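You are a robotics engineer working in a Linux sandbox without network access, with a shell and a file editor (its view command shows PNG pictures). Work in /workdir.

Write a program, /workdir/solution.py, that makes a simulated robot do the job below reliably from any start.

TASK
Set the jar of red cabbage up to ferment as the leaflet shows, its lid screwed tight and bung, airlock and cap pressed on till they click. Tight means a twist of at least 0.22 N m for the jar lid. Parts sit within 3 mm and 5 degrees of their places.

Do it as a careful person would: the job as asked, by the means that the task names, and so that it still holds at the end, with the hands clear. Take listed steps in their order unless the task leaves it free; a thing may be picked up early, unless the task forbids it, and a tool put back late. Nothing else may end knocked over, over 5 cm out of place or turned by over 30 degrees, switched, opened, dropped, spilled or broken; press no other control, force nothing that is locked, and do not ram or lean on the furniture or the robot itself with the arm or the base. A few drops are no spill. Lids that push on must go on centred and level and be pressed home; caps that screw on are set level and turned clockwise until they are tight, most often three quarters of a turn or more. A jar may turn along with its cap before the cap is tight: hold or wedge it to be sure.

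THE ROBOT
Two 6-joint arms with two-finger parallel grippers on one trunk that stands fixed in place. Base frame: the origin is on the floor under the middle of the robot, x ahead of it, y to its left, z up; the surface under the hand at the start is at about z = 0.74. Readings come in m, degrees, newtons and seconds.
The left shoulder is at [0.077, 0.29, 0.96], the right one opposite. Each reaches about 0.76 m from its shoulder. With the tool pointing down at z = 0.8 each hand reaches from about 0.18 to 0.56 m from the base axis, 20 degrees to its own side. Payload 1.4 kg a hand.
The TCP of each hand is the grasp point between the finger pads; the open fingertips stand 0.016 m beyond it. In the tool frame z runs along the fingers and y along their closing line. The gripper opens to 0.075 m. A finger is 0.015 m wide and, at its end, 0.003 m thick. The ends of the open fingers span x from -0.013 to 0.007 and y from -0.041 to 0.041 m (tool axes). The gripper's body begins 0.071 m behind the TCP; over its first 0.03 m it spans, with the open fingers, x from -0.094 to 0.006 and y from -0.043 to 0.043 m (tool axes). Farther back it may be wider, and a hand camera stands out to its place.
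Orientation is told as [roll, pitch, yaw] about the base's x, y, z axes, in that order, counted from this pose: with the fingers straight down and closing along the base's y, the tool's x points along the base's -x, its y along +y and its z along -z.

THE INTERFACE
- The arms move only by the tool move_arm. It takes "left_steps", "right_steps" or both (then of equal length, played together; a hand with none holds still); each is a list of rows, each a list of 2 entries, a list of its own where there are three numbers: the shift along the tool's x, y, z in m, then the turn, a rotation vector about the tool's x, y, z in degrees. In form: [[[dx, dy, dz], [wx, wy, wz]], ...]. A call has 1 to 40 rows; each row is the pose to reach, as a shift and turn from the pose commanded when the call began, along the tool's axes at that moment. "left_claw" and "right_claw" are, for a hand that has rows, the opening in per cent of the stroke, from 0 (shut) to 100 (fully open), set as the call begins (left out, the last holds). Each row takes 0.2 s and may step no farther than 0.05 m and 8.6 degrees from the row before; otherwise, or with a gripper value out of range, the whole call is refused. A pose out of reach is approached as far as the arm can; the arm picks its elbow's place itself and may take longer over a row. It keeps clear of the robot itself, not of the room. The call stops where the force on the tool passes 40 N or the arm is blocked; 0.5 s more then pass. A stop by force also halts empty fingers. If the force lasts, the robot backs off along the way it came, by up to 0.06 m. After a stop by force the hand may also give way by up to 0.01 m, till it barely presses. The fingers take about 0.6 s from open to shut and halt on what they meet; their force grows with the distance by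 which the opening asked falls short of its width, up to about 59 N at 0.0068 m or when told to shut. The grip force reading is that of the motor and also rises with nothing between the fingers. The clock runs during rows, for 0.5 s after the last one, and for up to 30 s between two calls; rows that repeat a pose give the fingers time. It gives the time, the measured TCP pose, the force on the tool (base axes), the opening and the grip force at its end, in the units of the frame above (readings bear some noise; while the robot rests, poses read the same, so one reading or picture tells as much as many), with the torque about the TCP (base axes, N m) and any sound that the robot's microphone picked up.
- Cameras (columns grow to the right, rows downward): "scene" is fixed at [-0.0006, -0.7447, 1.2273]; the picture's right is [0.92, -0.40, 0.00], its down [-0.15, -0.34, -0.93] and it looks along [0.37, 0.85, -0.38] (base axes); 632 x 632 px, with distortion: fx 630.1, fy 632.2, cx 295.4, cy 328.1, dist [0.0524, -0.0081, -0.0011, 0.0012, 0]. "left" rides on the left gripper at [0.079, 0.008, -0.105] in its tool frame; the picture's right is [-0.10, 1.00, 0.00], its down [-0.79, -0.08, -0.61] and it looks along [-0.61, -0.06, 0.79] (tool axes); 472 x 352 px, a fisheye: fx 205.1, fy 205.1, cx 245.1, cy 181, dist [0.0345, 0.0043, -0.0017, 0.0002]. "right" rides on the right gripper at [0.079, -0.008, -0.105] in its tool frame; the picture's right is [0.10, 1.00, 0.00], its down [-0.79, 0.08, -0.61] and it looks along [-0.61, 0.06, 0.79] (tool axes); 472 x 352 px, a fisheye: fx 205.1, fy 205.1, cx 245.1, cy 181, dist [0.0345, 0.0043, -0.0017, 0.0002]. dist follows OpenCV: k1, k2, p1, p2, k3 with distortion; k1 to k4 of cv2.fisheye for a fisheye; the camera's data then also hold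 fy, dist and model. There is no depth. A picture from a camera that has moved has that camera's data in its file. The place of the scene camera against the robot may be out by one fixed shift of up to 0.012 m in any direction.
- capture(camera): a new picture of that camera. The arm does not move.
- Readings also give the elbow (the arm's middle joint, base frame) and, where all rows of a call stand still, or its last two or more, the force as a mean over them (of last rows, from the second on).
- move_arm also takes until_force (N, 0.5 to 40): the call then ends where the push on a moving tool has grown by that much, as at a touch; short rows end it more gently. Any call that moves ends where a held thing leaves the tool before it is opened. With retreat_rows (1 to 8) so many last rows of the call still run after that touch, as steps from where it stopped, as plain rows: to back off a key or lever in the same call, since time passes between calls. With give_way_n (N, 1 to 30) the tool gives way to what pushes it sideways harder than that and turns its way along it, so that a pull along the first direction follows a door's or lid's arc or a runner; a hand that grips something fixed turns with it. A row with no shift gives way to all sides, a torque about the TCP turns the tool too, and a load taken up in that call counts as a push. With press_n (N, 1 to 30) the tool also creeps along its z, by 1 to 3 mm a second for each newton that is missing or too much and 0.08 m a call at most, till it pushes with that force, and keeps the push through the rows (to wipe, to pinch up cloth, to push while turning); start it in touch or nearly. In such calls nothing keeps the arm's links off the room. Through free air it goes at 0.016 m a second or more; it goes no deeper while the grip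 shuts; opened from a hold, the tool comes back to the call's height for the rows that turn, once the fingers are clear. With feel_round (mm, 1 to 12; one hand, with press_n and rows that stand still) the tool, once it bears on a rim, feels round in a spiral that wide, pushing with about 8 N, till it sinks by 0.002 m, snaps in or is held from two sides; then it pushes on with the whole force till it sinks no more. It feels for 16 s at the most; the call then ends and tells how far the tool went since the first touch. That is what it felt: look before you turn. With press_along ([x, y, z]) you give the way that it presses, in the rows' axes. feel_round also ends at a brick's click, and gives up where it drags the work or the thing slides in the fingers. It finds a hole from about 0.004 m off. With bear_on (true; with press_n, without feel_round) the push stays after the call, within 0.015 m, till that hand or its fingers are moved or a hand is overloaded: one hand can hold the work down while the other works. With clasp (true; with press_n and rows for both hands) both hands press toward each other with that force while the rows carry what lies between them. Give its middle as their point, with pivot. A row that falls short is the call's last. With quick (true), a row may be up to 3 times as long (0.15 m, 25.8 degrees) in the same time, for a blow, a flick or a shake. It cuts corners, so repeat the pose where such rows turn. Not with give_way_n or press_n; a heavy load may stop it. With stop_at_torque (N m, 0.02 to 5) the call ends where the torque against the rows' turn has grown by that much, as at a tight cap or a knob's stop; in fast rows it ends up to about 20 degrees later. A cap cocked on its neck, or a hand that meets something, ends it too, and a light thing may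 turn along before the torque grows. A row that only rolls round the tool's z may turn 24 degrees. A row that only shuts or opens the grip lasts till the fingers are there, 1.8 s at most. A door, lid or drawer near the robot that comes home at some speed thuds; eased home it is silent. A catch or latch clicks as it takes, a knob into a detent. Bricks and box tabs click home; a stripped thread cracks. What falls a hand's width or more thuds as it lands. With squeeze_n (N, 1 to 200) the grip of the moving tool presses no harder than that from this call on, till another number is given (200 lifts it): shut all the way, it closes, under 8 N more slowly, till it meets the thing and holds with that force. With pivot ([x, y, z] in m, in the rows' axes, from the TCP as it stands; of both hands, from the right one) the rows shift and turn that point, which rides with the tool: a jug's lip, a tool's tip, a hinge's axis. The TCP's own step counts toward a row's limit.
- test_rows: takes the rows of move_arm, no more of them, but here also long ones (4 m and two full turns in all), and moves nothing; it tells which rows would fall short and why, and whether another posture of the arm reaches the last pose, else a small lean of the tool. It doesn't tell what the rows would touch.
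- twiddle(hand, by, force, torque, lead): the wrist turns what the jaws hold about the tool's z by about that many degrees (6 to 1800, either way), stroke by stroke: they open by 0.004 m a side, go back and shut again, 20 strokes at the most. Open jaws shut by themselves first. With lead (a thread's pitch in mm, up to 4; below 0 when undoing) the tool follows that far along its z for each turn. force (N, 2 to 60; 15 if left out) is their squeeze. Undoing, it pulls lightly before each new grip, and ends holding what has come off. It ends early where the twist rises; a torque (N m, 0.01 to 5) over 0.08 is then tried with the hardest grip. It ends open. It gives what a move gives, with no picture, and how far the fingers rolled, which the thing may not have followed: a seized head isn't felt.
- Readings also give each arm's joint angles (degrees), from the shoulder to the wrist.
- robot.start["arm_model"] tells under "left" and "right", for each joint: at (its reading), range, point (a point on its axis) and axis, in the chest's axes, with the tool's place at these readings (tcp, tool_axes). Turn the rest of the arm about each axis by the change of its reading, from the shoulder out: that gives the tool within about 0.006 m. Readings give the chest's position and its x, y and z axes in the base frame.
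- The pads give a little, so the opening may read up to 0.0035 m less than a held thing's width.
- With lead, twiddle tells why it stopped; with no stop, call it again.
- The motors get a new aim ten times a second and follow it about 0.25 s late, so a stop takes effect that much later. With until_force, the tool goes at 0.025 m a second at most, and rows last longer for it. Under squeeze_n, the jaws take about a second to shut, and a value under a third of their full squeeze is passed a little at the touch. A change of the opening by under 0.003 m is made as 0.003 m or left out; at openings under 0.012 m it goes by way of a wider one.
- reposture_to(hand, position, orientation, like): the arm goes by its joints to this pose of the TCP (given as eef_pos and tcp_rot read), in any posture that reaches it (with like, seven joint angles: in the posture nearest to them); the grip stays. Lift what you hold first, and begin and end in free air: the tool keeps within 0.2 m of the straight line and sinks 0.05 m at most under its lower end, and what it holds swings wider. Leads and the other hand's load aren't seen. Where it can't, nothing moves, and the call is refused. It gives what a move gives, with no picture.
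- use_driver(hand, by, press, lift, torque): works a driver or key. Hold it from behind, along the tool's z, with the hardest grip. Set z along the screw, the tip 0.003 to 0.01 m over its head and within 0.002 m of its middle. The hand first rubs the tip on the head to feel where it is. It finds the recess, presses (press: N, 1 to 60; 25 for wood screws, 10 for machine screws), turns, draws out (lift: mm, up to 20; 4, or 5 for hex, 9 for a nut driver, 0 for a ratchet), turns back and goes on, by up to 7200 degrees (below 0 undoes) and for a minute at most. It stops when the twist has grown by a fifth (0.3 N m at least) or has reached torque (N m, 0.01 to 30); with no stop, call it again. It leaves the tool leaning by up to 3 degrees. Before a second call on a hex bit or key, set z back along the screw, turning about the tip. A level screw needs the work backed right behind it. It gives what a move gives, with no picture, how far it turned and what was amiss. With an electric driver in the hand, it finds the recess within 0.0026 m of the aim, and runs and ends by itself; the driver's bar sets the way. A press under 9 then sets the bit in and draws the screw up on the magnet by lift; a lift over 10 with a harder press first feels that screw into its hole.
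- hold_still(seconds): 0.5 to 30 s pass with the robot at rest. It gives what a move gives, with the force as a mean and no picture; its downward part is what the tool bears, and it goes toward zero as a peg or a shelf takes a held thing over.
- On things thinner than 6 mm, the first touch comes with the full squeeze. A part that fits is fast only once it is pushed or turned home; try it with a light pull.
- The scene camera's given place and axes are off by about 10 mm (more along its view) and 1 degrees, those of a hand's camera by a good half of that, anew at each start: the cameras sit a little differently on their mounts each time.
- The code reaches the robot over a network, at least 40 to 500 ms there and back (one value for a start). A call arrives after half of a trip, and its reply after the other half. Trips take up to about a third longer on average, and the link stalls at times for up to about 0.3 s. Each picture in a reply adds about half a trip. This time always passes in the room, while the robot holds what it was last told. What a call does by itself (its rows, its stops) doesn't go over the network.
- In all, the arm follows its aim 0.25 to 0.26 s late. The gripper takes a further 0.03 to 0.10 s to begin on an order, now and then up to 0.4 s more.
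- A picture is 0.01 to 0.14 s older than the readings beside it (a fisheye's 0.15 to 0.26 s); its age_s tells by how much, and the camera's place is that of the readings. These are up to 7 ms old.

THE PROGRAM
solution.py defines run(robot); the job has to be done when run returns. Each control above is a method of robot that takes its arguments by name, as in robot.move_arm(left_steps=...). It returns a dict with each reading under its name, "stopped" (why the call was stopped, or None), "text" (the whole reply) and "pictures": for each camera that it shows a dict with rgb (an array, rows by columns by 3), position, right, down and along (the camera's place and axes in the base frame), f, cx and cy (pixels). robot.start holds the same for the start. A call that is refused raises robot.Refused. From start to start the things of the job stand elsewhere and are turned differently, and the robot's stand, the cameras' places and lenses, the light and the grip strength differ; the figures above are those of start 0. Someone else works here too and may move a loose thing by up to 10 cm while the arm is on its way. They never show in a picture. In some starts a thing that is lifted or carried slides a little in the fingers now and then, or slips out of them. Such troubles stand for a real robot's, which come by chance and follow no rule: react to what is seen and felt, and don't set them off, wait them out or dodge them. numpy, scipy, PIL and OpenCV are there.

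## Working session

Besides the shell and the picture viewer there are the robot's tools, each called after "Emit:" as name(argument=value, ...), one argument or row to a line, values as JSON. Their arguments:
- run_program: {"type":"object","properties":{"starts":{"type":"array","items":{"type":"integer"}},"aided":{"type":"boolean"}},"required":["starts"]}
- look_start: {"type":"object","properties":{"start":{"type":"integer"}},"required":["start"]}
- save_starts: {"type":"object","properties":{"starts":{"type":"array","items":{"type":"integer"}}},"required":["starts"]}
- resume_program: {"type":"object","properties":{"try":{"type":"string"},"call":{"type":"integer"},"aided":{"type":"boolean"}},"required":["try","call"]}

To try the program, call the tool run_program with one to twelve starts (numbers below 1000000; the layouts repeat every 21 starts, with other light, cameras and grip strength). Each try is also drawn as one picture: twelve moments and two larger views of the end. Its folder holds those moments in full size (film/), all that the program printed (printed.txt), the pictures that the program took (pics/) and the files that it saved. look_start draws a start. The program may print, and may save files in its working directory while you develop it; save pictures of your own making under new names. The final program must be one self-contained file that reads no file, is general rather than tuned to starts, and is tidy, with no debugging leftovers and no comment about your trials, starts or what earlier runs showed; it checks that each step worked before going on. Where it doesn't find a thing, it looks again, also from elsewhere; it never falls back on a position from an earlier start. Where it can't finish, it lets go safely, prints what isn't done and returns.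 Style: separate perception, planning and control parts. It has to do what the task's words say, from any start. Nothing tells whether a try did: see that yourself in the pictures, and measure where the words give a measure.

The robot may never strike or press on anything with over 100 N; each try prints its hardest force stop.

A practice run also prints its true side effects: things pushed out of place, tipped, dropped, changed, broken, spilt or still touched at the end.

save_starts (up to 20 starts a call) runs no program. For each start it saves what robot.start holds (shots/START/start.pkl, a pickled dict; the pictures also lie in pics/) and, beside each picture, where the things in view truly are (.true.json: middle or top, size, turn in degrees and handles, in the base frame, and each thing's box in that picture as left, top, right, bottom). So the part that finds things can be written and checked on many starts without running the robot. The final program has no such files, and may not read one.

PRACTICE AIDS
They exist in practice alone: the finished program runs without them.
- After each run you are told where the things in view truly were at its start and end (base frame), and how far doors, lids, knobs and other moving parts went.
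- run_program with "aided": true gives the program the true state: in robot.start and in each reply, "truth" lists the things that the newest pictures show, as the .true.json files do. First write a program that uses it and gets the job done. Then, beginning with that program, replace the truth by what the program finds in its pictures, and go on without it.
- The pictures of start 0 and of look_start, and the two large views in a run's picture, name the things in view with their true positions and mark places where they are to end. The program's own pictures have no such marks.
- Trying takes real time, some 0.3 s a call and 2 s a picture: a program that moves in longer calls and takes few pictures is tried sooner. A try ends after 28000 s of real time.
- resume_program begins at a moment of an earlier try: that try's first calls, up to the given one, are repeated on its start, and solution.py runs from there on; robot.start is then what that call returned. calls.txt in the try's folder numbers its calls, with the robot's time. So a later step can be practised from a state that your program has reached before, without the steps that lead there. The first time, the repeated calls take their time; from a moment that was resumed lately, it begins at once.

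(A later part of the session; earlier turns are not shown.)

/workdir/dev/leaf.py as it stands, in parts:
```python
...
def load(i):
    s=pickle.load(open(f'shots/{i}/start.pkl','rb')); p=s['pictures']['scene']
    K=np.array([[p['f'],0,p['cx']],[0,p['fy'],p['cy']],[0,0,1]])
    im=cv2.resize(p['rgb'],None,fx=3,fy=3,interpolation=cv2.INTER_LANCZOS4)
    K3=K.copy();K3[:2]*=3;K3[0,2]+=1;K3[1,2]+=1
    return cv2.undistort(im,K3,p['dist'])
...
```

View /tmp/a.png

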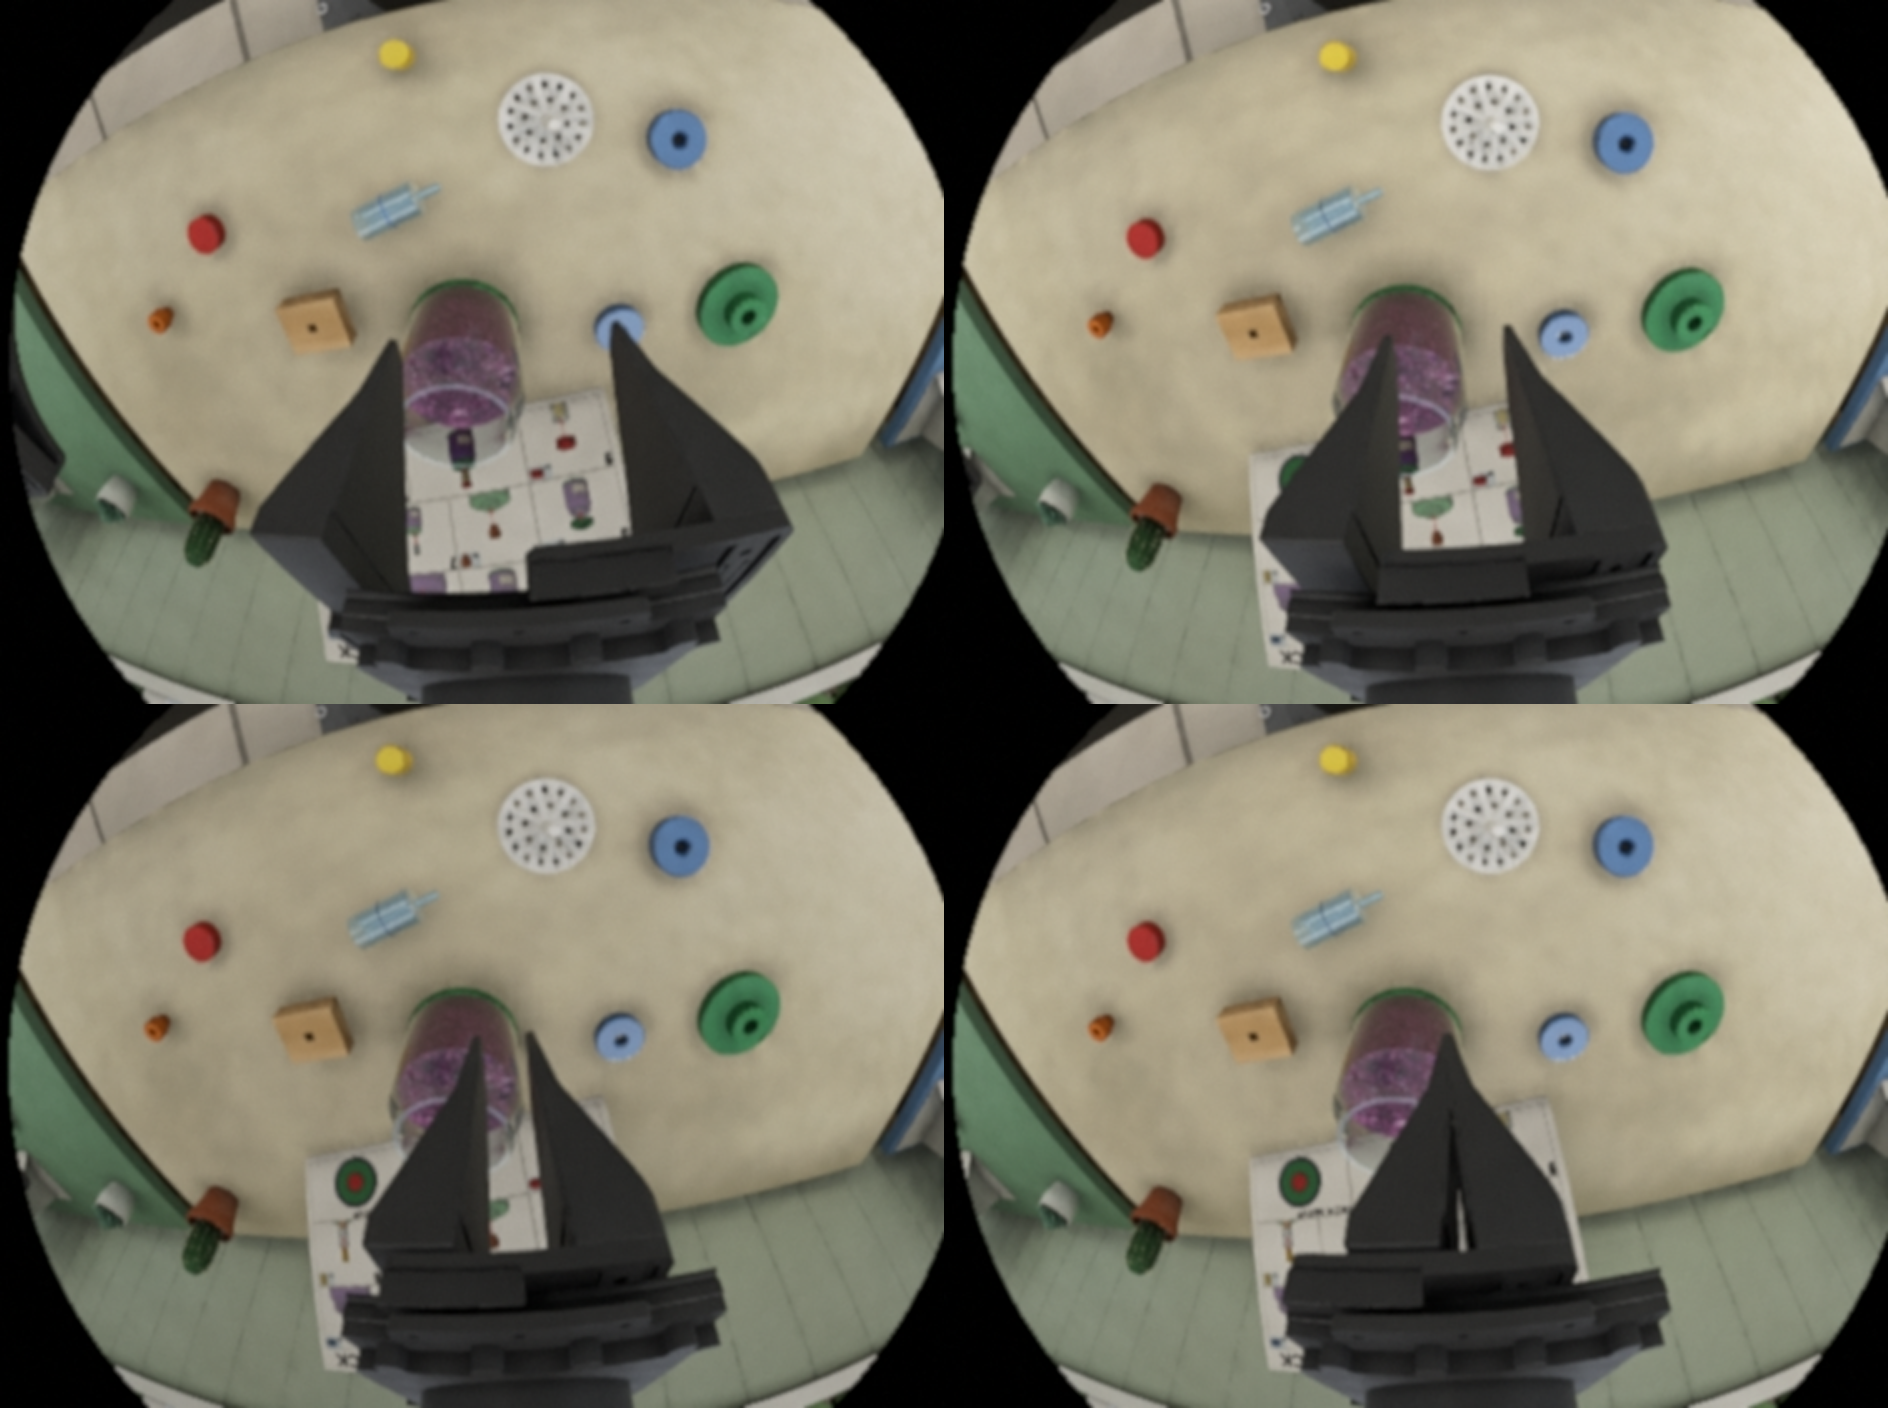

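```bash
cd /workdir; cat > dev/kin0.py <<'E'
import numpy as np, pickle
from scipy.spatial.transform import Rotation as Rot
np.set_printoptions(precision=4,suppress=True,linewidth=150)
for st in (0,1,5):
  s=pickle.load(open(f'shots/{st}/start.pkl','rb'))
  for side in ('left','right'):
    m=s['arm_model'][side]
    idx=[0,1,3,4,5,6]
    P=np.array(m['point'])[idx];A=np.array(m['axis'])[idx];q=np.array(m['at'])[idx]
    T=np.eye(4);T[:3,3]=m['tcp'];T[:3,:3]=np.array(m['tool_axes']).T
    q0=np.array([0,0,90,90,90,0])
    for i in range(6):
        R=Rot.from_rotvec(A[i]/np.linalg.norm(A[i])*np.radians(q0[i]-q[i])).as_matrix()
        for j in range(i+1,6):
            P[j]=R@(P[j]-P[i])+P[i];A[j]=R@A[j]
        T[:3,3]=R@(T[:3,3]-P[i])+P[i];T[:3,:3]=R@T[:3,:3]
    if st==0: print(side);print(np.c_[P,A])
    print(T[:3].ravel())
    p=s['pictures'][side]
    R=Rot.from_euler('xyz',s[side+'_tcp_rot'],degrees=True).as_matrix()@np.diag([-1,1,-1])
    print(' cam',R.T@(p['position']-np.array(s[side+'_eef_pos'])),R.T@p['right'],R.T@p['along'],p['cx'],p['cy'],p['dist'])
E
python3 dev/kin0.py; python3 - <<'E'
import pickle
for i in range(0,40,3):
    s=pickle.load(open(f'/workdir/shots/{i}/start.pkl','rb'))
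    print(i,[(p['f'],p['cx'],p['cy']) for c,p in s['pictures'].items() if c!='scene'])
E
python3 - <<'E'
import cv2,numpy as np
def crop(i,b,s):
    im=cv2.imread(f'/workdir/shots/{i}/pics/000_scene.png')[b[1]:b[3],b[0]:b[2]]
    return cv2.resize(im,(s,s),interpolation=cv2.INTER_CUBIC)
cv2.imwrite('/tmp/a.png',np.hstack([crop(15,(0,0,350,350),600),crop(4,(30,0,330,300),600),crop(6,(140,0,480,340),600)]))
E
```

```text
left
[[ 0.06    0.3    -0.0409  0.      0.     -1.    ]
 [ 0.08    0.3     0.     -0.0001  1.      0.    ]
 [ 0.0801  0.3     0.264  -0.0001  1.     -0.    ]
 [ 0.325   0.2999  0.324  -0.0001  1.     -0.    ]
 [ 0.3645  0.3     0.25    1.      0.0001  0.    ]
 [ 0.3251  0.3     0.2147 -0.     -0.      1.    ]]
[-1.     -0.0001  0.      0.281  -0.0001  1.      0.      0.3     0.      0.     -1.      0.0836]
 cam [ 0.0785  0.0077 -0.1061] [-0.0983  0.9952 -0.0012] [-0.6086 -0.0591  0.7912] 245.1 181.0 [ 0.0345  0.0043 -0.0017  0.0002]
right
[[ 0.06   -0.3    -0.0409  0.      0.      1.    ]
 [ 0.08   -0.2999  0.     -0.      1.      0.    ]
 [ 0.08   -0.3     0.2641 -0.      1.     -0.    ]
 [ 0.325  -0.2999  0.3241 -0.      1.     -0.    ]
 [ 0.3645 -0.3     0.2501 -1.      0.     -0.0002]
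 [ 0.325  -0.3     0.2148  0.0001 -0.     -1.    ]]
[-1.     -0.      0.0001  0.281  -0.      1.     -0.     -0.3    -0.0001 -0.     -1.      0.0837]
 cam [ 0.0792 -0.0059 -0.1047] [0.0953 0.9954 0.0002] [-0.6088  0.0582  0.7913] 245.1 181.0 [ 0.0345  0.0043 -0.0017  0.0002]
[-1.     -0.      0.0001  0.2811 -0.      1.      0.0001  0.3001 -0.0001  0.0001 -1.      0.0837]
 cam [ 0.0793  0.0079 -0.1055] [-0.0961  0.9953 -0.0008] [-0.6081 -0.0581  0.7917] 245.1 181.0 [ 0.0345  0.0043 -0.0017  0.0002]
[-1.     -0.     -0.      0.281  -0.0001  1.     -0.     -0.2999  0.0001 -0.     -1.      0.0837]
 cam [ 0.0802 -0.0089 -0.1047] [ 0.0996  0.995  -0.0012] [-0.6091  0.0619  0.7907] 245.1 181.0 [ 0.0345  0.0043 -0.0017  0.0002]
[-1.      0.0001 -0.0001  0.281   0.0001  1.      0.      0.2999  0.      0.     -1.      0.0837]
 cam [ 0.0789  0.0076 -0.1058] [-0.0979  0.9952  0.0007] [-0.6093 -0.0604  0.7906] 245.1 181.0 [ 0.0345  0.0043 -0.0017  0.0002]
[-1.     -0.0002 -0.0001  0.281  -0.0002  1.     -0.0001 -0.2999  0.0001 -0.0001 -1.      0.0837]
 cam [ 0.0784 -0.0064 -0.1044] [ 0.0972  0.9953 -0.0007] [-0.6092  0.0601  0.7908] 245.1 181.0 [ 0.0345  0.0043 -0.0017  0.0002]
0 [(205.1, 245.1, 181.0), (205.1, 245.1, 181.0)]
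3 [(205.1, 245.1, 181.0), (205.1, 245.1, 181.0)]
6 [(205.1, 245.1, 181.0), (205.1, 245.1, 181.0)]
9 [(205.1, 245.1, 181.0), (205.1, 245.1, 181.0)]
12 [(205.1, 245.1, 181.0), (205.1, 245.1, 181.0)]
15 [(205.1, 245.1, 181.0), (205.1, 245.1, 181.0)]
18 [(205.1, 245.1, 181.0), (205.1, 245.1, 181.0)]
21 [(205.1, 245.1, 181.0), (205.1, 245.1, 181.0)]
24 [(205.1, 245.1, 181.0), (205.1, 245.1, 181.0)]
27 [(205.1, 245.1, 181.0), (205.1, 245.1, 181.0)]
30 [(205.1, 245.1, 181.0), (205.1, 245.1, 181.0)]
33 [(205.1, 245.1, 181.0), (205.1, 245.1, 181.0)]
36 [(205.1, 245.1, 181.0), (205.1, 245.1, 181.0)]
39 [(205.1, 245.1, 181.0), (205.1, 245.1, 181.0)]
```

View /tmp/a.png

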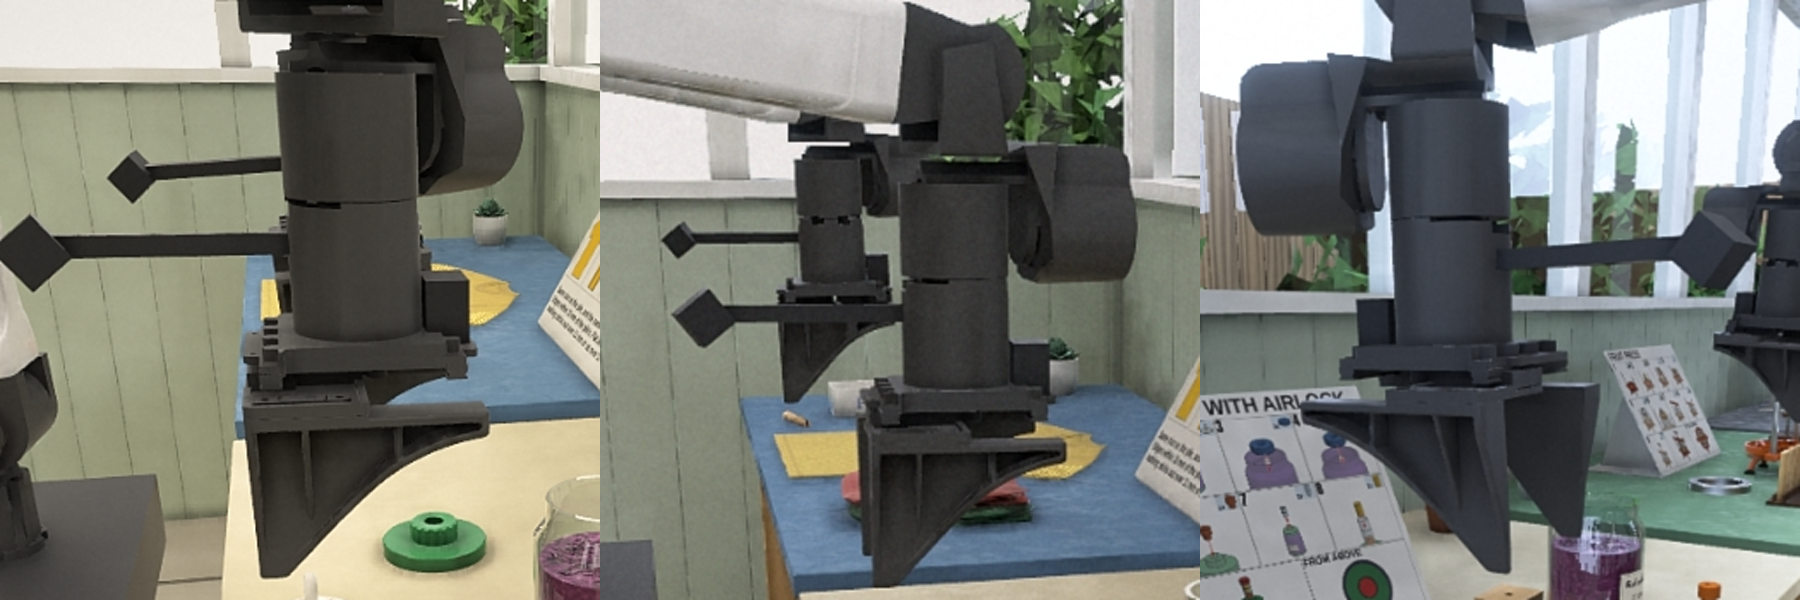

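```bash
cd /workdir; cat > dev/kin.py <<'E'
import numpy as np
from scipy.spatial.transform import Rotation as Rot
SIDES=('left','right')
BASE={'left':np.array([0.06,0.3,0.96]),'right':np.array([0.06,-0.3,0.96])}
DOWN=np.diag([-1.,1.,-1.])
def rx(a): c,s=np.cos(a),np.sin(a); return np.array([[1,0,0],[0,c,-s],[0,s,c]])
def ry(a): c,s=np.cos(a),np.sin(a); return np.array([[c,0,s],[0,1,0],[-s,0,c]])
def rz(a): c,s=np.cos(a),np.sin(a); return np.array([[c,-s,0],[s,c,0],[0,0,1]])
def pose(R=np.eye(3),p=(0,0,0)):
    T=np.eye(4);T[:3,:3]=R;T[:3,3]=p;return T
def inv(T): return pose(T[:3,:3].T,-T[:3,:3].T@T[:3,3])
def hand_rot(yaw,tilt): return rz(yaw)@ry(-tilt)@DOWN
def joints(r,side):
    a=np.radians(np.array(r[side+'_joint angles']))[[0,1,3,4,5,6]]
    s=1 if side=='left' else -1
    return np.array([-s*a[0],a[1],a[2],a[3],s*(a[4]-np.pi/2),s*a[5]])
def read_pose(r,side):
    return pose(Rot.from_euler('xyz',r[side+'_tcp_rot'],degrees=True).as_matrix()@DOWN,r[side+'_eef_pos'])
def chain(q,side):
    R=rz(q[0]);P=[BASE[side]];A=[R[:,2]]
    p=BASE[side]+R@[0.02,0,0];P.append(p);A.append(R[:,1])
    R=R@ry(q[1]);p=p+R@[0,0,0.264];P.append(p);A.append(R[:,1])
    R=R@ry(q[2]-np.pi/2);p=p+R@[0.245,0,0.06];P.append(p);A.append(R[:,1])
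    R=R@ry(q[3]-np.pi/2);p=p+R@[0,0,-0.074];P.append(p);A.append(R[:,0])
    R=R@rx(q[4]);P.append(p);A.append(R[:,2])
    R=R@rz(q[5])
    return pose(R@DOWN,p+R@[-0.044,0,-0.1664]),np.array(P),np.array(A)
def fk(q,side): return chain(q,side)[0]
LO=np.radians([-148,-88,2,-88,-88,-118]);HI=np.radians([148,118,175,88,88,118])
def ik(T,side):
    R=T[:3,:3]@DOWN;w=T[:3,3]-R@[-0.044,0,-0.1664]-BASE[side]
    q1=np.arctan2(w[1],w[0]);M=rz(-q1)@R
    q5=np.arcsin(np.clip(-M[1,2],-1,1));p=np.arctan2(M[0,2],M[2,2]);q6=np.arctan2(M[1,0],M[1,1])
    x=np.hypot(w[0],w[1])-0.02+0.074*np.sin(p);z=w[2]+0.074*np.cos(p)
    a,b=0.264,np.hypot(0.245,0.06);c=(x*x+z*z-a*a-b*b)/(2*a*b)
    if abs(c)>1: return None
    e=np.arccos(c);q2=np.arctan2(x,z)-np.arctan2(b*np.sin(e),a+b*np.cos(e));q3=e+np.arctan2(0.06,0.245)
    return np.array([q1,q2,q3,p+np.pi-q2-q3,q5,q6])
def ok(q,m=0.0): return q is not None and np.all(q>LO+m) and np.all(q<HI-m)
E
python3 - <<'E'
import sys,pickle,numpy as np
sys.path.insert(0,'/workdir/dev')
from kin import *
np.set_printoptions(precision=2,suppress=True,linewidth=150)
for i in (0,1,12):
    s=pickle.load(open(f'/workdir/shots/{i}/start.pkl','rb'))
    for side in SIDES:
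        q=joints(s,side);T=read_pose(s,side)
        print((fk(q,side)-T)[:3,3]*1000,np.degrees(ik(T,side)-q))
# min tilt for nominal yaw
for z in (0.755,0.86,0.9,0.93,0.96,1.0,1.03):
    row=[]
    for r in (0.25,0.3,0.35,0.4,0.45,0.5,0.55,0.58,0.61,0.65,0.7,0.74):
        t=[a for a in range(-30,100) if ok(q:=ik(pose(hand_rot(0,np.radians(a)),[0.06+r,0.3,z]),'left'),0.05) and q[2]>np.radians(13.8+15)]
        row.append(t[0] if t else None)
    print(z,row)
E
cat > dev/cal_run.py <<'E'
import sys,pickle,numpy as np
sys.path.insert(0,'/workdir/dev')
from kin import *
class Mover:
    def __init__(s,robot): s.robot=robot;s.r=robot.start
    def go(s,side,T,claw=None,speed=0.04):
        T0=read_pose(s.r,side);q0=ik(T0,side);q1=ik(T,side)
        if q0 is None:q0=joints(s.r,side)
        n=int(max(2,np.ceil(np.abs(q1-q0).max()/np.radians(4.5)),np.ceil(np.linalg.norm(T[:3,3]-T0[:3,3])/speed)))
        n=min(n,38)
        rows=[]
        for k in list(range(1,n+1))+[n,n]:
            D=inv(T0)@fk(q0+(q1-q0)*k/n,side)
            rows.append([D[:3,3].tolist(),np.degrees(Rot.from_matrix(D[:3,:3]).as_rotvec()).tolist()])
        kw={side+'_steps':rows}
        if claw is not None: kw[side+'_claw']=claw
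        s.r=s.robot.move_arm(**kw)
        if s.r['stopped']: print('STOP',s.r['stopped'])
        return s.r
def run(robot):
    m=Mover(robot);log=[]
    rng=np.random.default_rng(1)
    def park(side):
        sg=1 if side=='left' else -1
        q=np.radians([sg*45,0,95,80,0,0]);m.go(side,fk(q,side))
    for side in SIDES:
        sg=1 if side=='left' else -1
        park(SIDES[sg==1])
        n=0
        while n<16:
            az=np.radians(sg*rng.uniform(-50,15));r=rng.uniform(0.25,0.5);z=rng.uniform(0.95,1.05)
            p=BASE[side]+[r*np.cos(az),r*np.sin(az),0];p[2]=z
            T=pose(hand_rot(az+np.radians(rng.uniform(-60,60)),np.radians(rng.uniform(-15,40))),p)
            q=ik(T,side)
            if not ok(q,0.06) or q[2]<0.5 or p[0]>0.52: continue
            try: r=m.go(side,T)
            except robot.Refused as e: print(e);continue
            c=robot.capture(camera=side);n+=1
            log.append(dict(side=side,T=T,r={k:v for k,v in r.items() if k not in('text',)},pic=c['pictures'][side],truth=c.get('truth')))
    pickle.dump((robot.start,log),open('log.pkl','wb'))
E
cat > solution.py <<'E'
exec(open('/workdir/dev/cal_run.py').read())
E
```

```text
[ 0.27  0.11 -0.38] [-0.01 -0.08  0.01  0.01 -0.06  0.01]
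[-0.15  0.26  0.02] [-0.08  0.01  0.    0.01  0.05  0.08]
[ 0.08  0.06 -0.32] [-0.01 -0.08  0.01  0.    0.01  0.01]
[-0.32 -0.1  -0.06] [-0.04  0.12 -0.14  0.07  0.03 -0.06]
[-0.19 -0.26 -0.11] [ 0.02  0.05 -0.09  0.08  0.06 -0.02]
[ 0.31  0.11 -0.25] [-0.03 -0.   -0.04  0.09 -0.03  0.03]
0.755 [-30, -30, -30, -20, -9, 4, 15, 23, 30, 40, 55, 73]
0.86 [-30, -28, -20, -12, -3, 8, 20, 27, 33, 43, 56, 70]
0.9 [-29, -22, -15, -7, 1, 11, 23, 29, 36, 45, 58, 71]
0.93 [-22, -16, -10, -3, 4, 14, 25, 32, 39, 48, 60, 73]
0.96 [-15, -10, -5, 1, 8, 18, 29, 35, 41, 50, 62, 75]
1.0 [-5, -2, 2, 7, 14, 23, 33, 39, 45, 54, 66, 78]
1.03 [3, 4, 8, 12, 18, 27, 37, 43, 49, 57, 69, 82]
```

Emit:
run_program(
  starts=[0,9,15],
  aided=true,
)

```text
start 0: the program ran to its end; ended at 130 s after 66 calls; force stops 0; side effects: none; picture: runs/005_start0/film.png
truly, at the start (base frame, m): pickling jar middle [0.513, 0.074, 0.815], turned 56.0 degrees; pressing grid middle [0.319, 0.179, 0.763], turned -15.0 degrees; pickle weight middle [0.341, 0.293, 0.748], turned 13.0 degrees; pickle weight middle [0.535, 0.238, 0.748], turned 48.0 degrees; airlock float middle [0.246, 0.07, 0.758], turned -41.0 degrees; jar lid middle [0.524, 0.382, 0.756], turned 165.0 degrees; rubber bung middle [0.426, -0.287, 0.755], turned -81.0 degrees; airlock middle [0.37, 0.044, 0.757], turned -75.0 degrees; airlock cap middle [0.349, -0.17, 0.748], turned -6.0 degrees; airlock stand middle [0.475, -0.08, 0.752], turned -90.0 degrees
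truly, at the end (base frame, m): pickling jar middle [0.513, 0.074, 0.815], turned 56.0 degrees; pressing grid middle [0.319, 0.179, 0.763], turned -15.0 degrees; pickle weight middle [0.341, 0.293, 0.748], turned 13.0 degrees; pickle weight middle [0.535, 0.238, 0.748], turned 48.0 degrees; airlock float middle [0.246, 0.07, 0.758], turned -41.0 degrees; jar lid middle [0.524, 0.382, 0.756], turned 165.0 degrees; rubber bung middle [0.426, -0.287, 0.755], turned -81.0 degrees; airlock middle [0.37, 0.044, 0.757], turned -75.0 degrees; airlock cap middle [0.349, -0.17, 0.748], turned -6.0 degrees; airlock stand middle [0.475, -0.08, 0.752], turned -90.0 degrees

start 9: the program ran to its end; ended at 134 s after 66 calls; force stops 0; side effects: none; picture: runs/005_start9/film.png
truly, at the start (base frame, m): pickling jar middle [0.569, 0.064, 0.815], turned 143.0 degrees; pressing grid middle [0.414, 0.333, 0.763], turned 146.0 degrees; pickle weight middle [0.591, 0.337, 0.748], turned 180.0 degrees; pickle weight middle [0.38, 0.166, 0.748], turned -98.0 degrees; airlock float middle [0.394, -0.093, 0.758], turned 2.0 degrees; jar lid middle [0.469, 0.47, 0.756], turned -2.0 degrees; rubber bung middle [0.341, -0.142, 0.755], turned 169.0 degrees; airlock middle [0.437, 0.015, 0.757], turned -108.0 degrees; airlock cap middle [0.326, -0.025, 0.748], turned 152.0 degrees; airlock stand middle [0.525, -0.08, 0.752], turned -90.0 degrees
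truly, at the end (base frame, m): pickling jar middle [0.569, 0.064, 0.815], turned 143.0 degrees; pressing grid middle [0.414, 0.333, 0.763], turned 146.0 degrees; pickle weight middle [0.591, 0.337, 0.748], turned 180.0 degrees; pickle weight middle [0.38, 0.166, 0.748], turned -98.0 degrees; airlock float middle [0.394, -0.093, 0.758], turned 2.0 degrees; jar lid middle [0.469, 0.47, 0.756], turned -2.0 degrees; rubber bung middle [0.341, -0.142, 0.755], turned 169.0 degrees; airlock middle [0.437, 0.015, 0.757], turned -108.0 degrees; airlock cap middle [0.326, -0.025, 0.748], turned 152.0 degrees; airlock stand middle [0.525, -0.08, 0.752], turned -90.0 degrees

start 15: the program ran to its end; ended at 143 s after 66 calls; force stops 0; side effects: none; picture: runs/005_start15/film.png
truly, at the start (base frame, m): pickling jar middle [0.515, 0.226, 0.815], turned 26.0 degrees; pressing grid middle [0.287, 0.354, 0.763], turned 179.0 degrees; pickle weight middle [0.381, 0.312, 0.748], turned 147.0 degrees; pickle weight middle [0.569, 0.409, 0.748], turned 168.0 degrees; airlock float middle [0.48, 0.066, 0.758], turned 93.0 degrees; jar lid middle [0.412, 0.48, 0.756], turned 64.0 degrees; rubber bung middle [0.613, 0.034, 0.755], turned -33.0 degrees; airlock middle [0.369, 0.066, 0.757], turned -171.0 degrees; airlock cap middle [0.254, -0.028, 0.748], turned 178.0 degrees; airlock stand middle [0.475, -0.03, 0.752], turned -90.0 degrees
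truly, at the end (base frame, m): pickling jar middle [0.515, 0.226, 0.815], turned 26.0 degrees; pressing grid middle [0.287, 0.354, 0.763], turned 179.0 degrees; pickle weight middle [0.381, 0.312, 0.748], turned 147.0 degrees; pickle weight middle [0.569, 0.409, 0.748], turned 168.0 degrees; airlock float middle [0.48, 0.066, 0.758], turned 93.0 degrees; jar lid middle [0.412, 0.48, 0.756], turned 64.0 degrees; rubber bung middle [0.613, 0.034, 0.755], turned -33.0 degrees; airlock middle [0.369, 0.066, 0.757], turned -171.0 degrees; airlock cap middle [0.254, -0.028, 0.748], turned 178.0 degrees; airlock stand middle [0.475, -0.03, 0.752], turned -90.0 degrees
```

```bash
cd /workdir; python3 - <<'E'
import sys,pickle,numpy as np,cv2
sys.path.insert(0,'/workdir/dev')
from kin import *
np.set_printoptions(precision=1,suppress=True,linewidth=150)
ims=[]
for st in (0,9,15):
    s,log=pickle.load(open(f'runs/005_start{st}/log.pkl','rb'))
    E=np.array([np.r_[(read_pose(l['r'],l['side'])-l['T'])[:3,3]*1000,np.degrees(Rot.from_matrix(read_pose(l['r'],l['side'])[:3,:3]@l['T'][:3,:3].T).as_rotvec())] for l in log])
    print(E.mean(0),E.std(0),np.abs(E).max(0))
    C=np.array([(inv(read_pose(l['r'],l['side']))@np.r_[l['pic']['position'],1])[:3]*1000 for l in log])
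    print(C[:16].mean(0),C[:16].std(0),C[16:].mean(0),C[16:].std(0))
    ims.append(np.hstack([log[k]['pic']['rgb'] for k in (1,6,18,25)]))
cv2.imwrite('/tmp/a.png',np.vstack(ims)[...,::-1])
E
```

```text
[-0.1  0.1 -0.1  0.   0.   0. ] [0.9 1.  0.9 0.3 0.3 0.3] [2.2 2.1 2.1 0.6 0.8 0.6]
[  78.4    7.7 -105.7] [0.3 0.4 0.2] [  78.7   -6.7 -104.5] [1.  0.6 0.4]
[-0.1  0.1  0.1  0.   0.   0. ] [1.  1.1 1.2 0.3 0.3 0.3] [2.2 2.3 3.1 0.7 0.7 0.7]
[  78.9    7.5 -105.9] [0.3 0.2 0.2] [  78.6   -8.9 -104.5] [0.8 0.7 0.5]
[-0.   0.1  0.  -0.   0.   0. ] [1.3 1.1 0.8 0.3 0.3 0.3] [4.1 2.3 2.  0.6 0.6 0.7]
[  78.9    7.5 -105.6] [0.3 0.2 0.1] [  78.4   -8.4 -104.5] [0.5 0.6 0.3]
```

View /tmp/a.png

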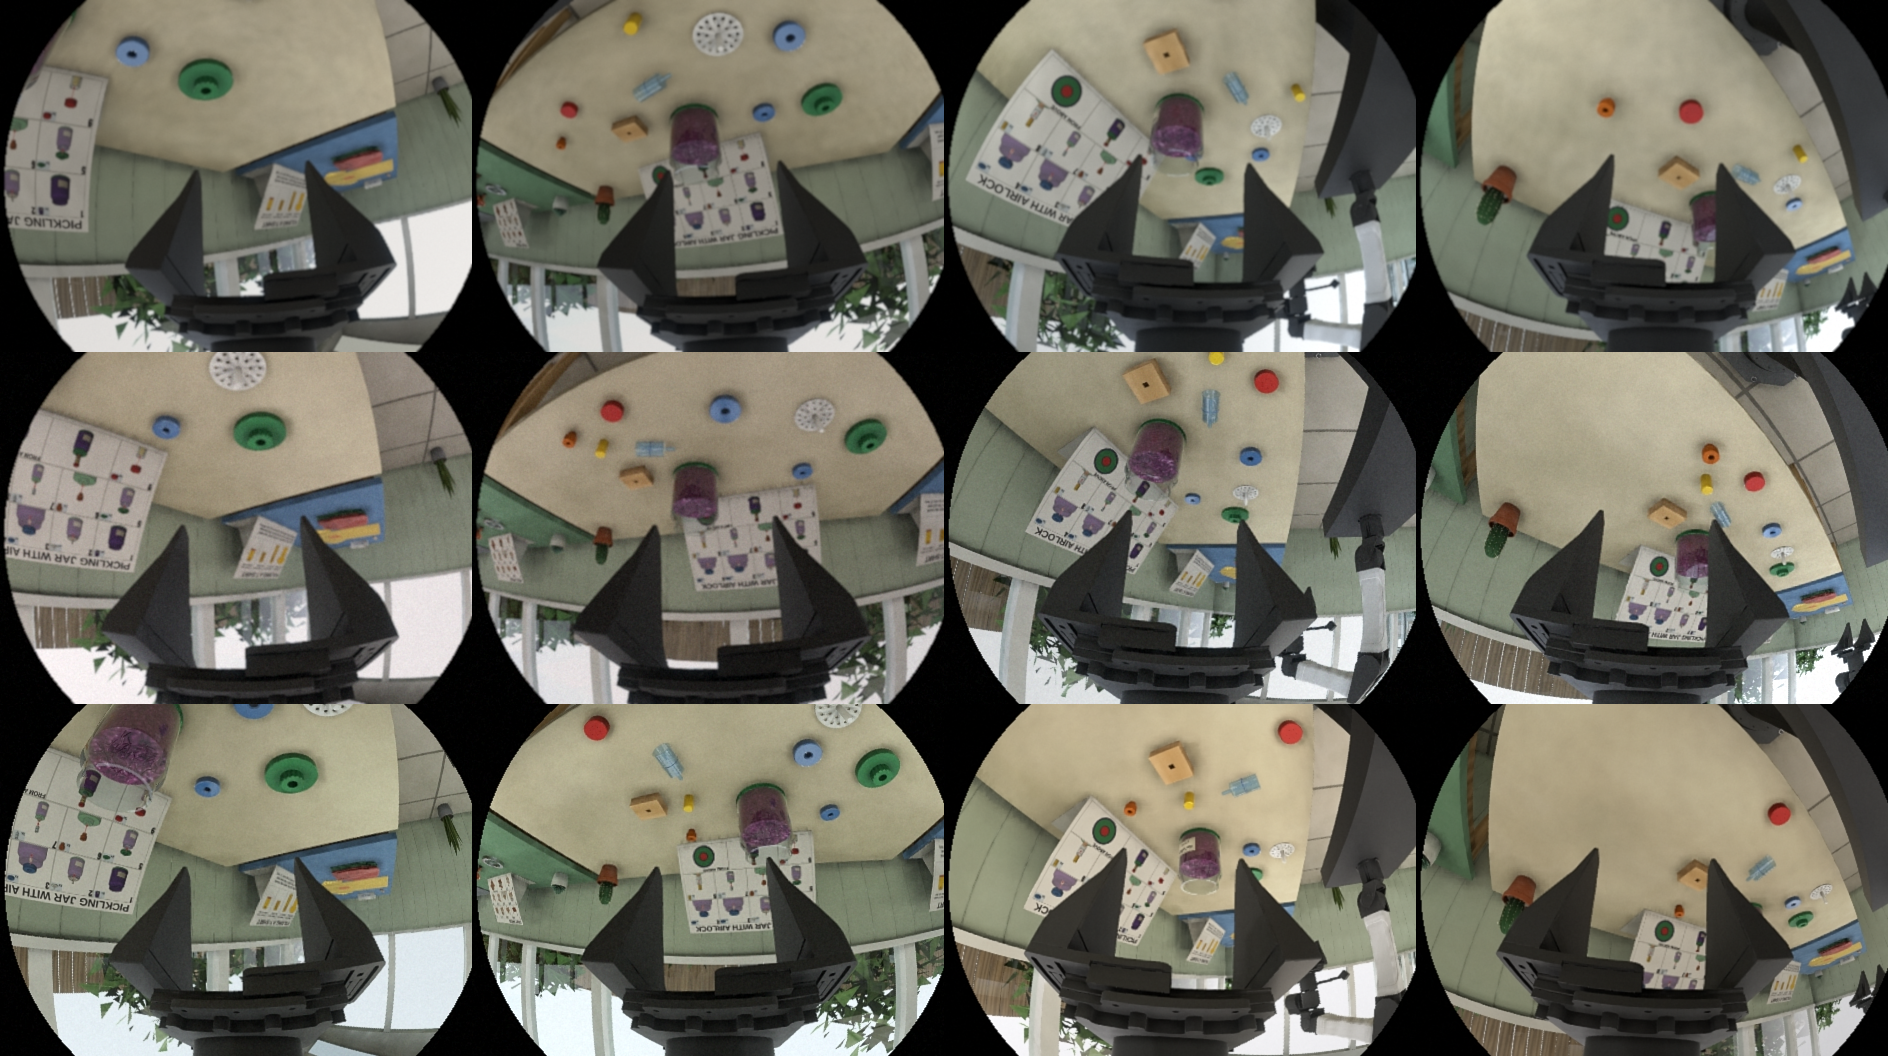

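```bash
cd /workdir; cat > dev/cam.py <<'E'
import numpy as np,cv2
from kin import *
class Cam:
    def __init__(s,p,T=None):
        s.rgb=p['rgb'];s.f=np.array([p['f'],p['fy']]);s.c=np.array([p['cx'],p['cy']]);s.d=np.array(p['dist']);s.fish=p['model']=='fisheye'
        R=Rot.from_matrix(np.array([p['right'],p['down'],p['along']]).T).as_matrix()
        s.T=pose(R,p['position']) if T is None else T
    def proj_c(s,X):
        X=np.asarray(X,float);d=s.d
        if s.fish:
            r=np.hypot(X[...,0],X[...,1])+1e-12;t=np.arctan2(r,X[...,2]);t2=t*t
            u=X[...,:2]*(t*(1+t2*(d[0]+t2*(d[1]+t2*(d[2]+t2*d[3]))))/r)[...,None]
        else:
            z=np.maximum(X[...,2],1e-3);x=X[...,0]/z;y=X[...,1]/z;r2=np.minimum(x*x+y*y,2);k=1+r2*(d[0]+r2*d[1])
            u=np.stack([x*k+2*d[2]*x*y+d[3]*(r2+2*x*x),y*k+d[2]*(r2+2*y*y)+2*d[3]*x*y],-1)
        return u*s.f+s.c
    def proj(s,X,T=None):
        T=s.T if T is None else T
        return s.proj_c((np.asarray(X)-T[:3,3])@T[:3,:3])
    def ray_c(s,u):
        u=(np.asarray(u,float)-s.c)/s.f;d=s.d
        if s.fish:
            r=np.linalg.norm(u,axis=-1)+1e-12;t=r.copy()
            for _ in range(6):
                t2=t*t;t=r/(1+t2*(d[0]+t2*(d[1]+t2*(d[2]+t2*d[3]))))
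            return np.concatenate([u*(np.sin(t)/r)[...,None],np.cos(t)[...,None]],-1)
        x=u.copy()
        for _ in range(5):
            x=x+u-(s.proj_c(np.concatenate([x,np.ones_like(x[...,:1])],-1))-s.c)/s.f
        v=np.concatenate([x,np.ones_like(x[...,:1])],-1)
        return v/np.linalg.norm(v,axis=-1,keepdims=True)
    def ray(s,u): return s.ray_c(u)@s.T[:3,:3].T
    def hit(s,u,z):
        v=s.ray(u);t=(z-s.T[2,3])/np.minimum(v[...,2],-1e-3)
        return s.T[:3,3]+v*t[...,None]
def table_colour(c):
    g=np.array([[x,y,0.74] for x in np.arange(0.3,0.62,0.015) for y in np.arange(-0.4,0.45,0.015)])
    u=np.round(c.proj(g)).astype(int);h,w=c.rgb.shape[:2]
    u=u[(u[:,0]>=0)&(u[:,0]<w)&(u[:,1]>=0)&(u[:,1]<h)]
    v=c.rgb[u[:,1],u[:,0]].astype(float);v=v[v.sum(1)>0.6*np.percentile(v.sum(1),85)]
    return np.median(v,0)
E
python3 - <<'E'
import sys,pickle,numpy as np,cv2,json
sys.path.insert(0,'/workdir/dev')
from cam import *
np.set_printoptions(precision=2,suppress=True,linewidth=150)
D={};TC=[]
for i in range(40):
    s=pickle.load(open(f'shots/{i}/start.pkl','rb'))
    for cn,p in s['pictures'].items():
        c=Cam(p);tc=table_colour(c);TC.append(np.r_[tc,np.log(tc[[0,2]]/tc[1])])
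        for t in json.load(open(f'shots/{i}/pics/000_{cn}.true.json'))['things']:
            if 'box' not in t: continue
            b=np.array(t['box']);w=b[2:]-b[:2];m=(b[2:]+b[:2])/2
            lo=np.maximum((m-0.27*w).astype(int),0);hi=(m+0.27*w).astype(int)+1
            v=c.rgb[lo[1]:hi[1],lo[0]:hi[0]].reshape(-1,3)/tc
            if len(v)<9:continue
            D.setdefault(t['name'],[]).append(np.median(v,0))
print(np.percentile(TC,[0,10,50,90,100],axis=0))
img=np.full((900,900,3),255,np.uint8)
for n,v in D.items():
    v=np.array(v);s=v.sum(1,keepdims=True);ch=v/s
    a=(ch[:,0]-ch[:,1])*1.5;b=(ch[:,0]+ch[:,1]-2*ch[:,2])*0.866
    hue=np.degrees(np.arctan2(b,a));sat=np.hypot(a,b)
    print(n,len(v),'rgb',np.median(v,0),'hue',np.percentile(hue,[5,50,95]),'sat',np.percentile(sat,[5,50,95]),'lum',np.percentile(s/3,[5,50,95]))
E
```

```text
[[155.   144.   127.    -0.03  -0.24]
 [188.9  178.9  153.9    0.02  -0.19]
 [216.5  206.   176.5    0.04  -0.14]
 [241.2  232.   203.     0.08  -0.09]
 [255.   254.   247.     0.12  -0.03]]
pickling jar 113 rgb [0.51 0.38 0.53] hue [-83.05 -38.54 -17.97] sat [0.05 0.17 0.2 ] lum [0.31 0.47 0.6 ]
pressing grid 115 rgb [1.01 1.04 1.16] hue [-109.3  -101.39  -96.38] sat [0.04 0.07 0.09] lum [0.99 1.07 1.16]
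pickle weight 220 rgb [0.54 0.71 1.08] hue [-112.87 -109.75 -107.02] sat [0.21 0.33 0.43] lum [0.61 0.77 0.98]
airlock float 116 rgb [0.89 0.77 0.29] hue [76.7  79.54 84.84] sat [0.34 0.48 0.61] lum [0.54 0.64 0.87]
jar lid 116 rgb [0.35 0.67 0.52] hue [-179.65 -176.37  179.16] sat [0.24 0.32 0.36] lum [0.41 0.52 0.61]
rubber bung 109 rgb [0.76 0.43 0.19] hue [52.43 54.48 56.74] sat [0.49 0.63 0.73] lum [0.37 0.47 0.63]
airlock 115 rgb [0.71 0.82 0.97] hue [-123.05 -116.78 -111.29] sat [0.1  0.15 0.19] lum [0.72 0.83 0.94]
airlock cap 115 rgb [0.96 0.37 0.41] hue [23.26 26.71 31.06] sat [0.42 0.56 0.72] lum [0.38 0.58 0.65]
airlock stand 106 rgb [0.96 0.83 0.66] hue [60.08 62.53 67.89] sat [0.16 0.18 0.22] lum [0.63 0.82 0.88]
leaflet 12 rgb [0.94 0.97 1.04] hue [-118.24 -103.77  -94.72] sat [0.04 0.06 0.08] lum [0.3  0.99 1.09]
```

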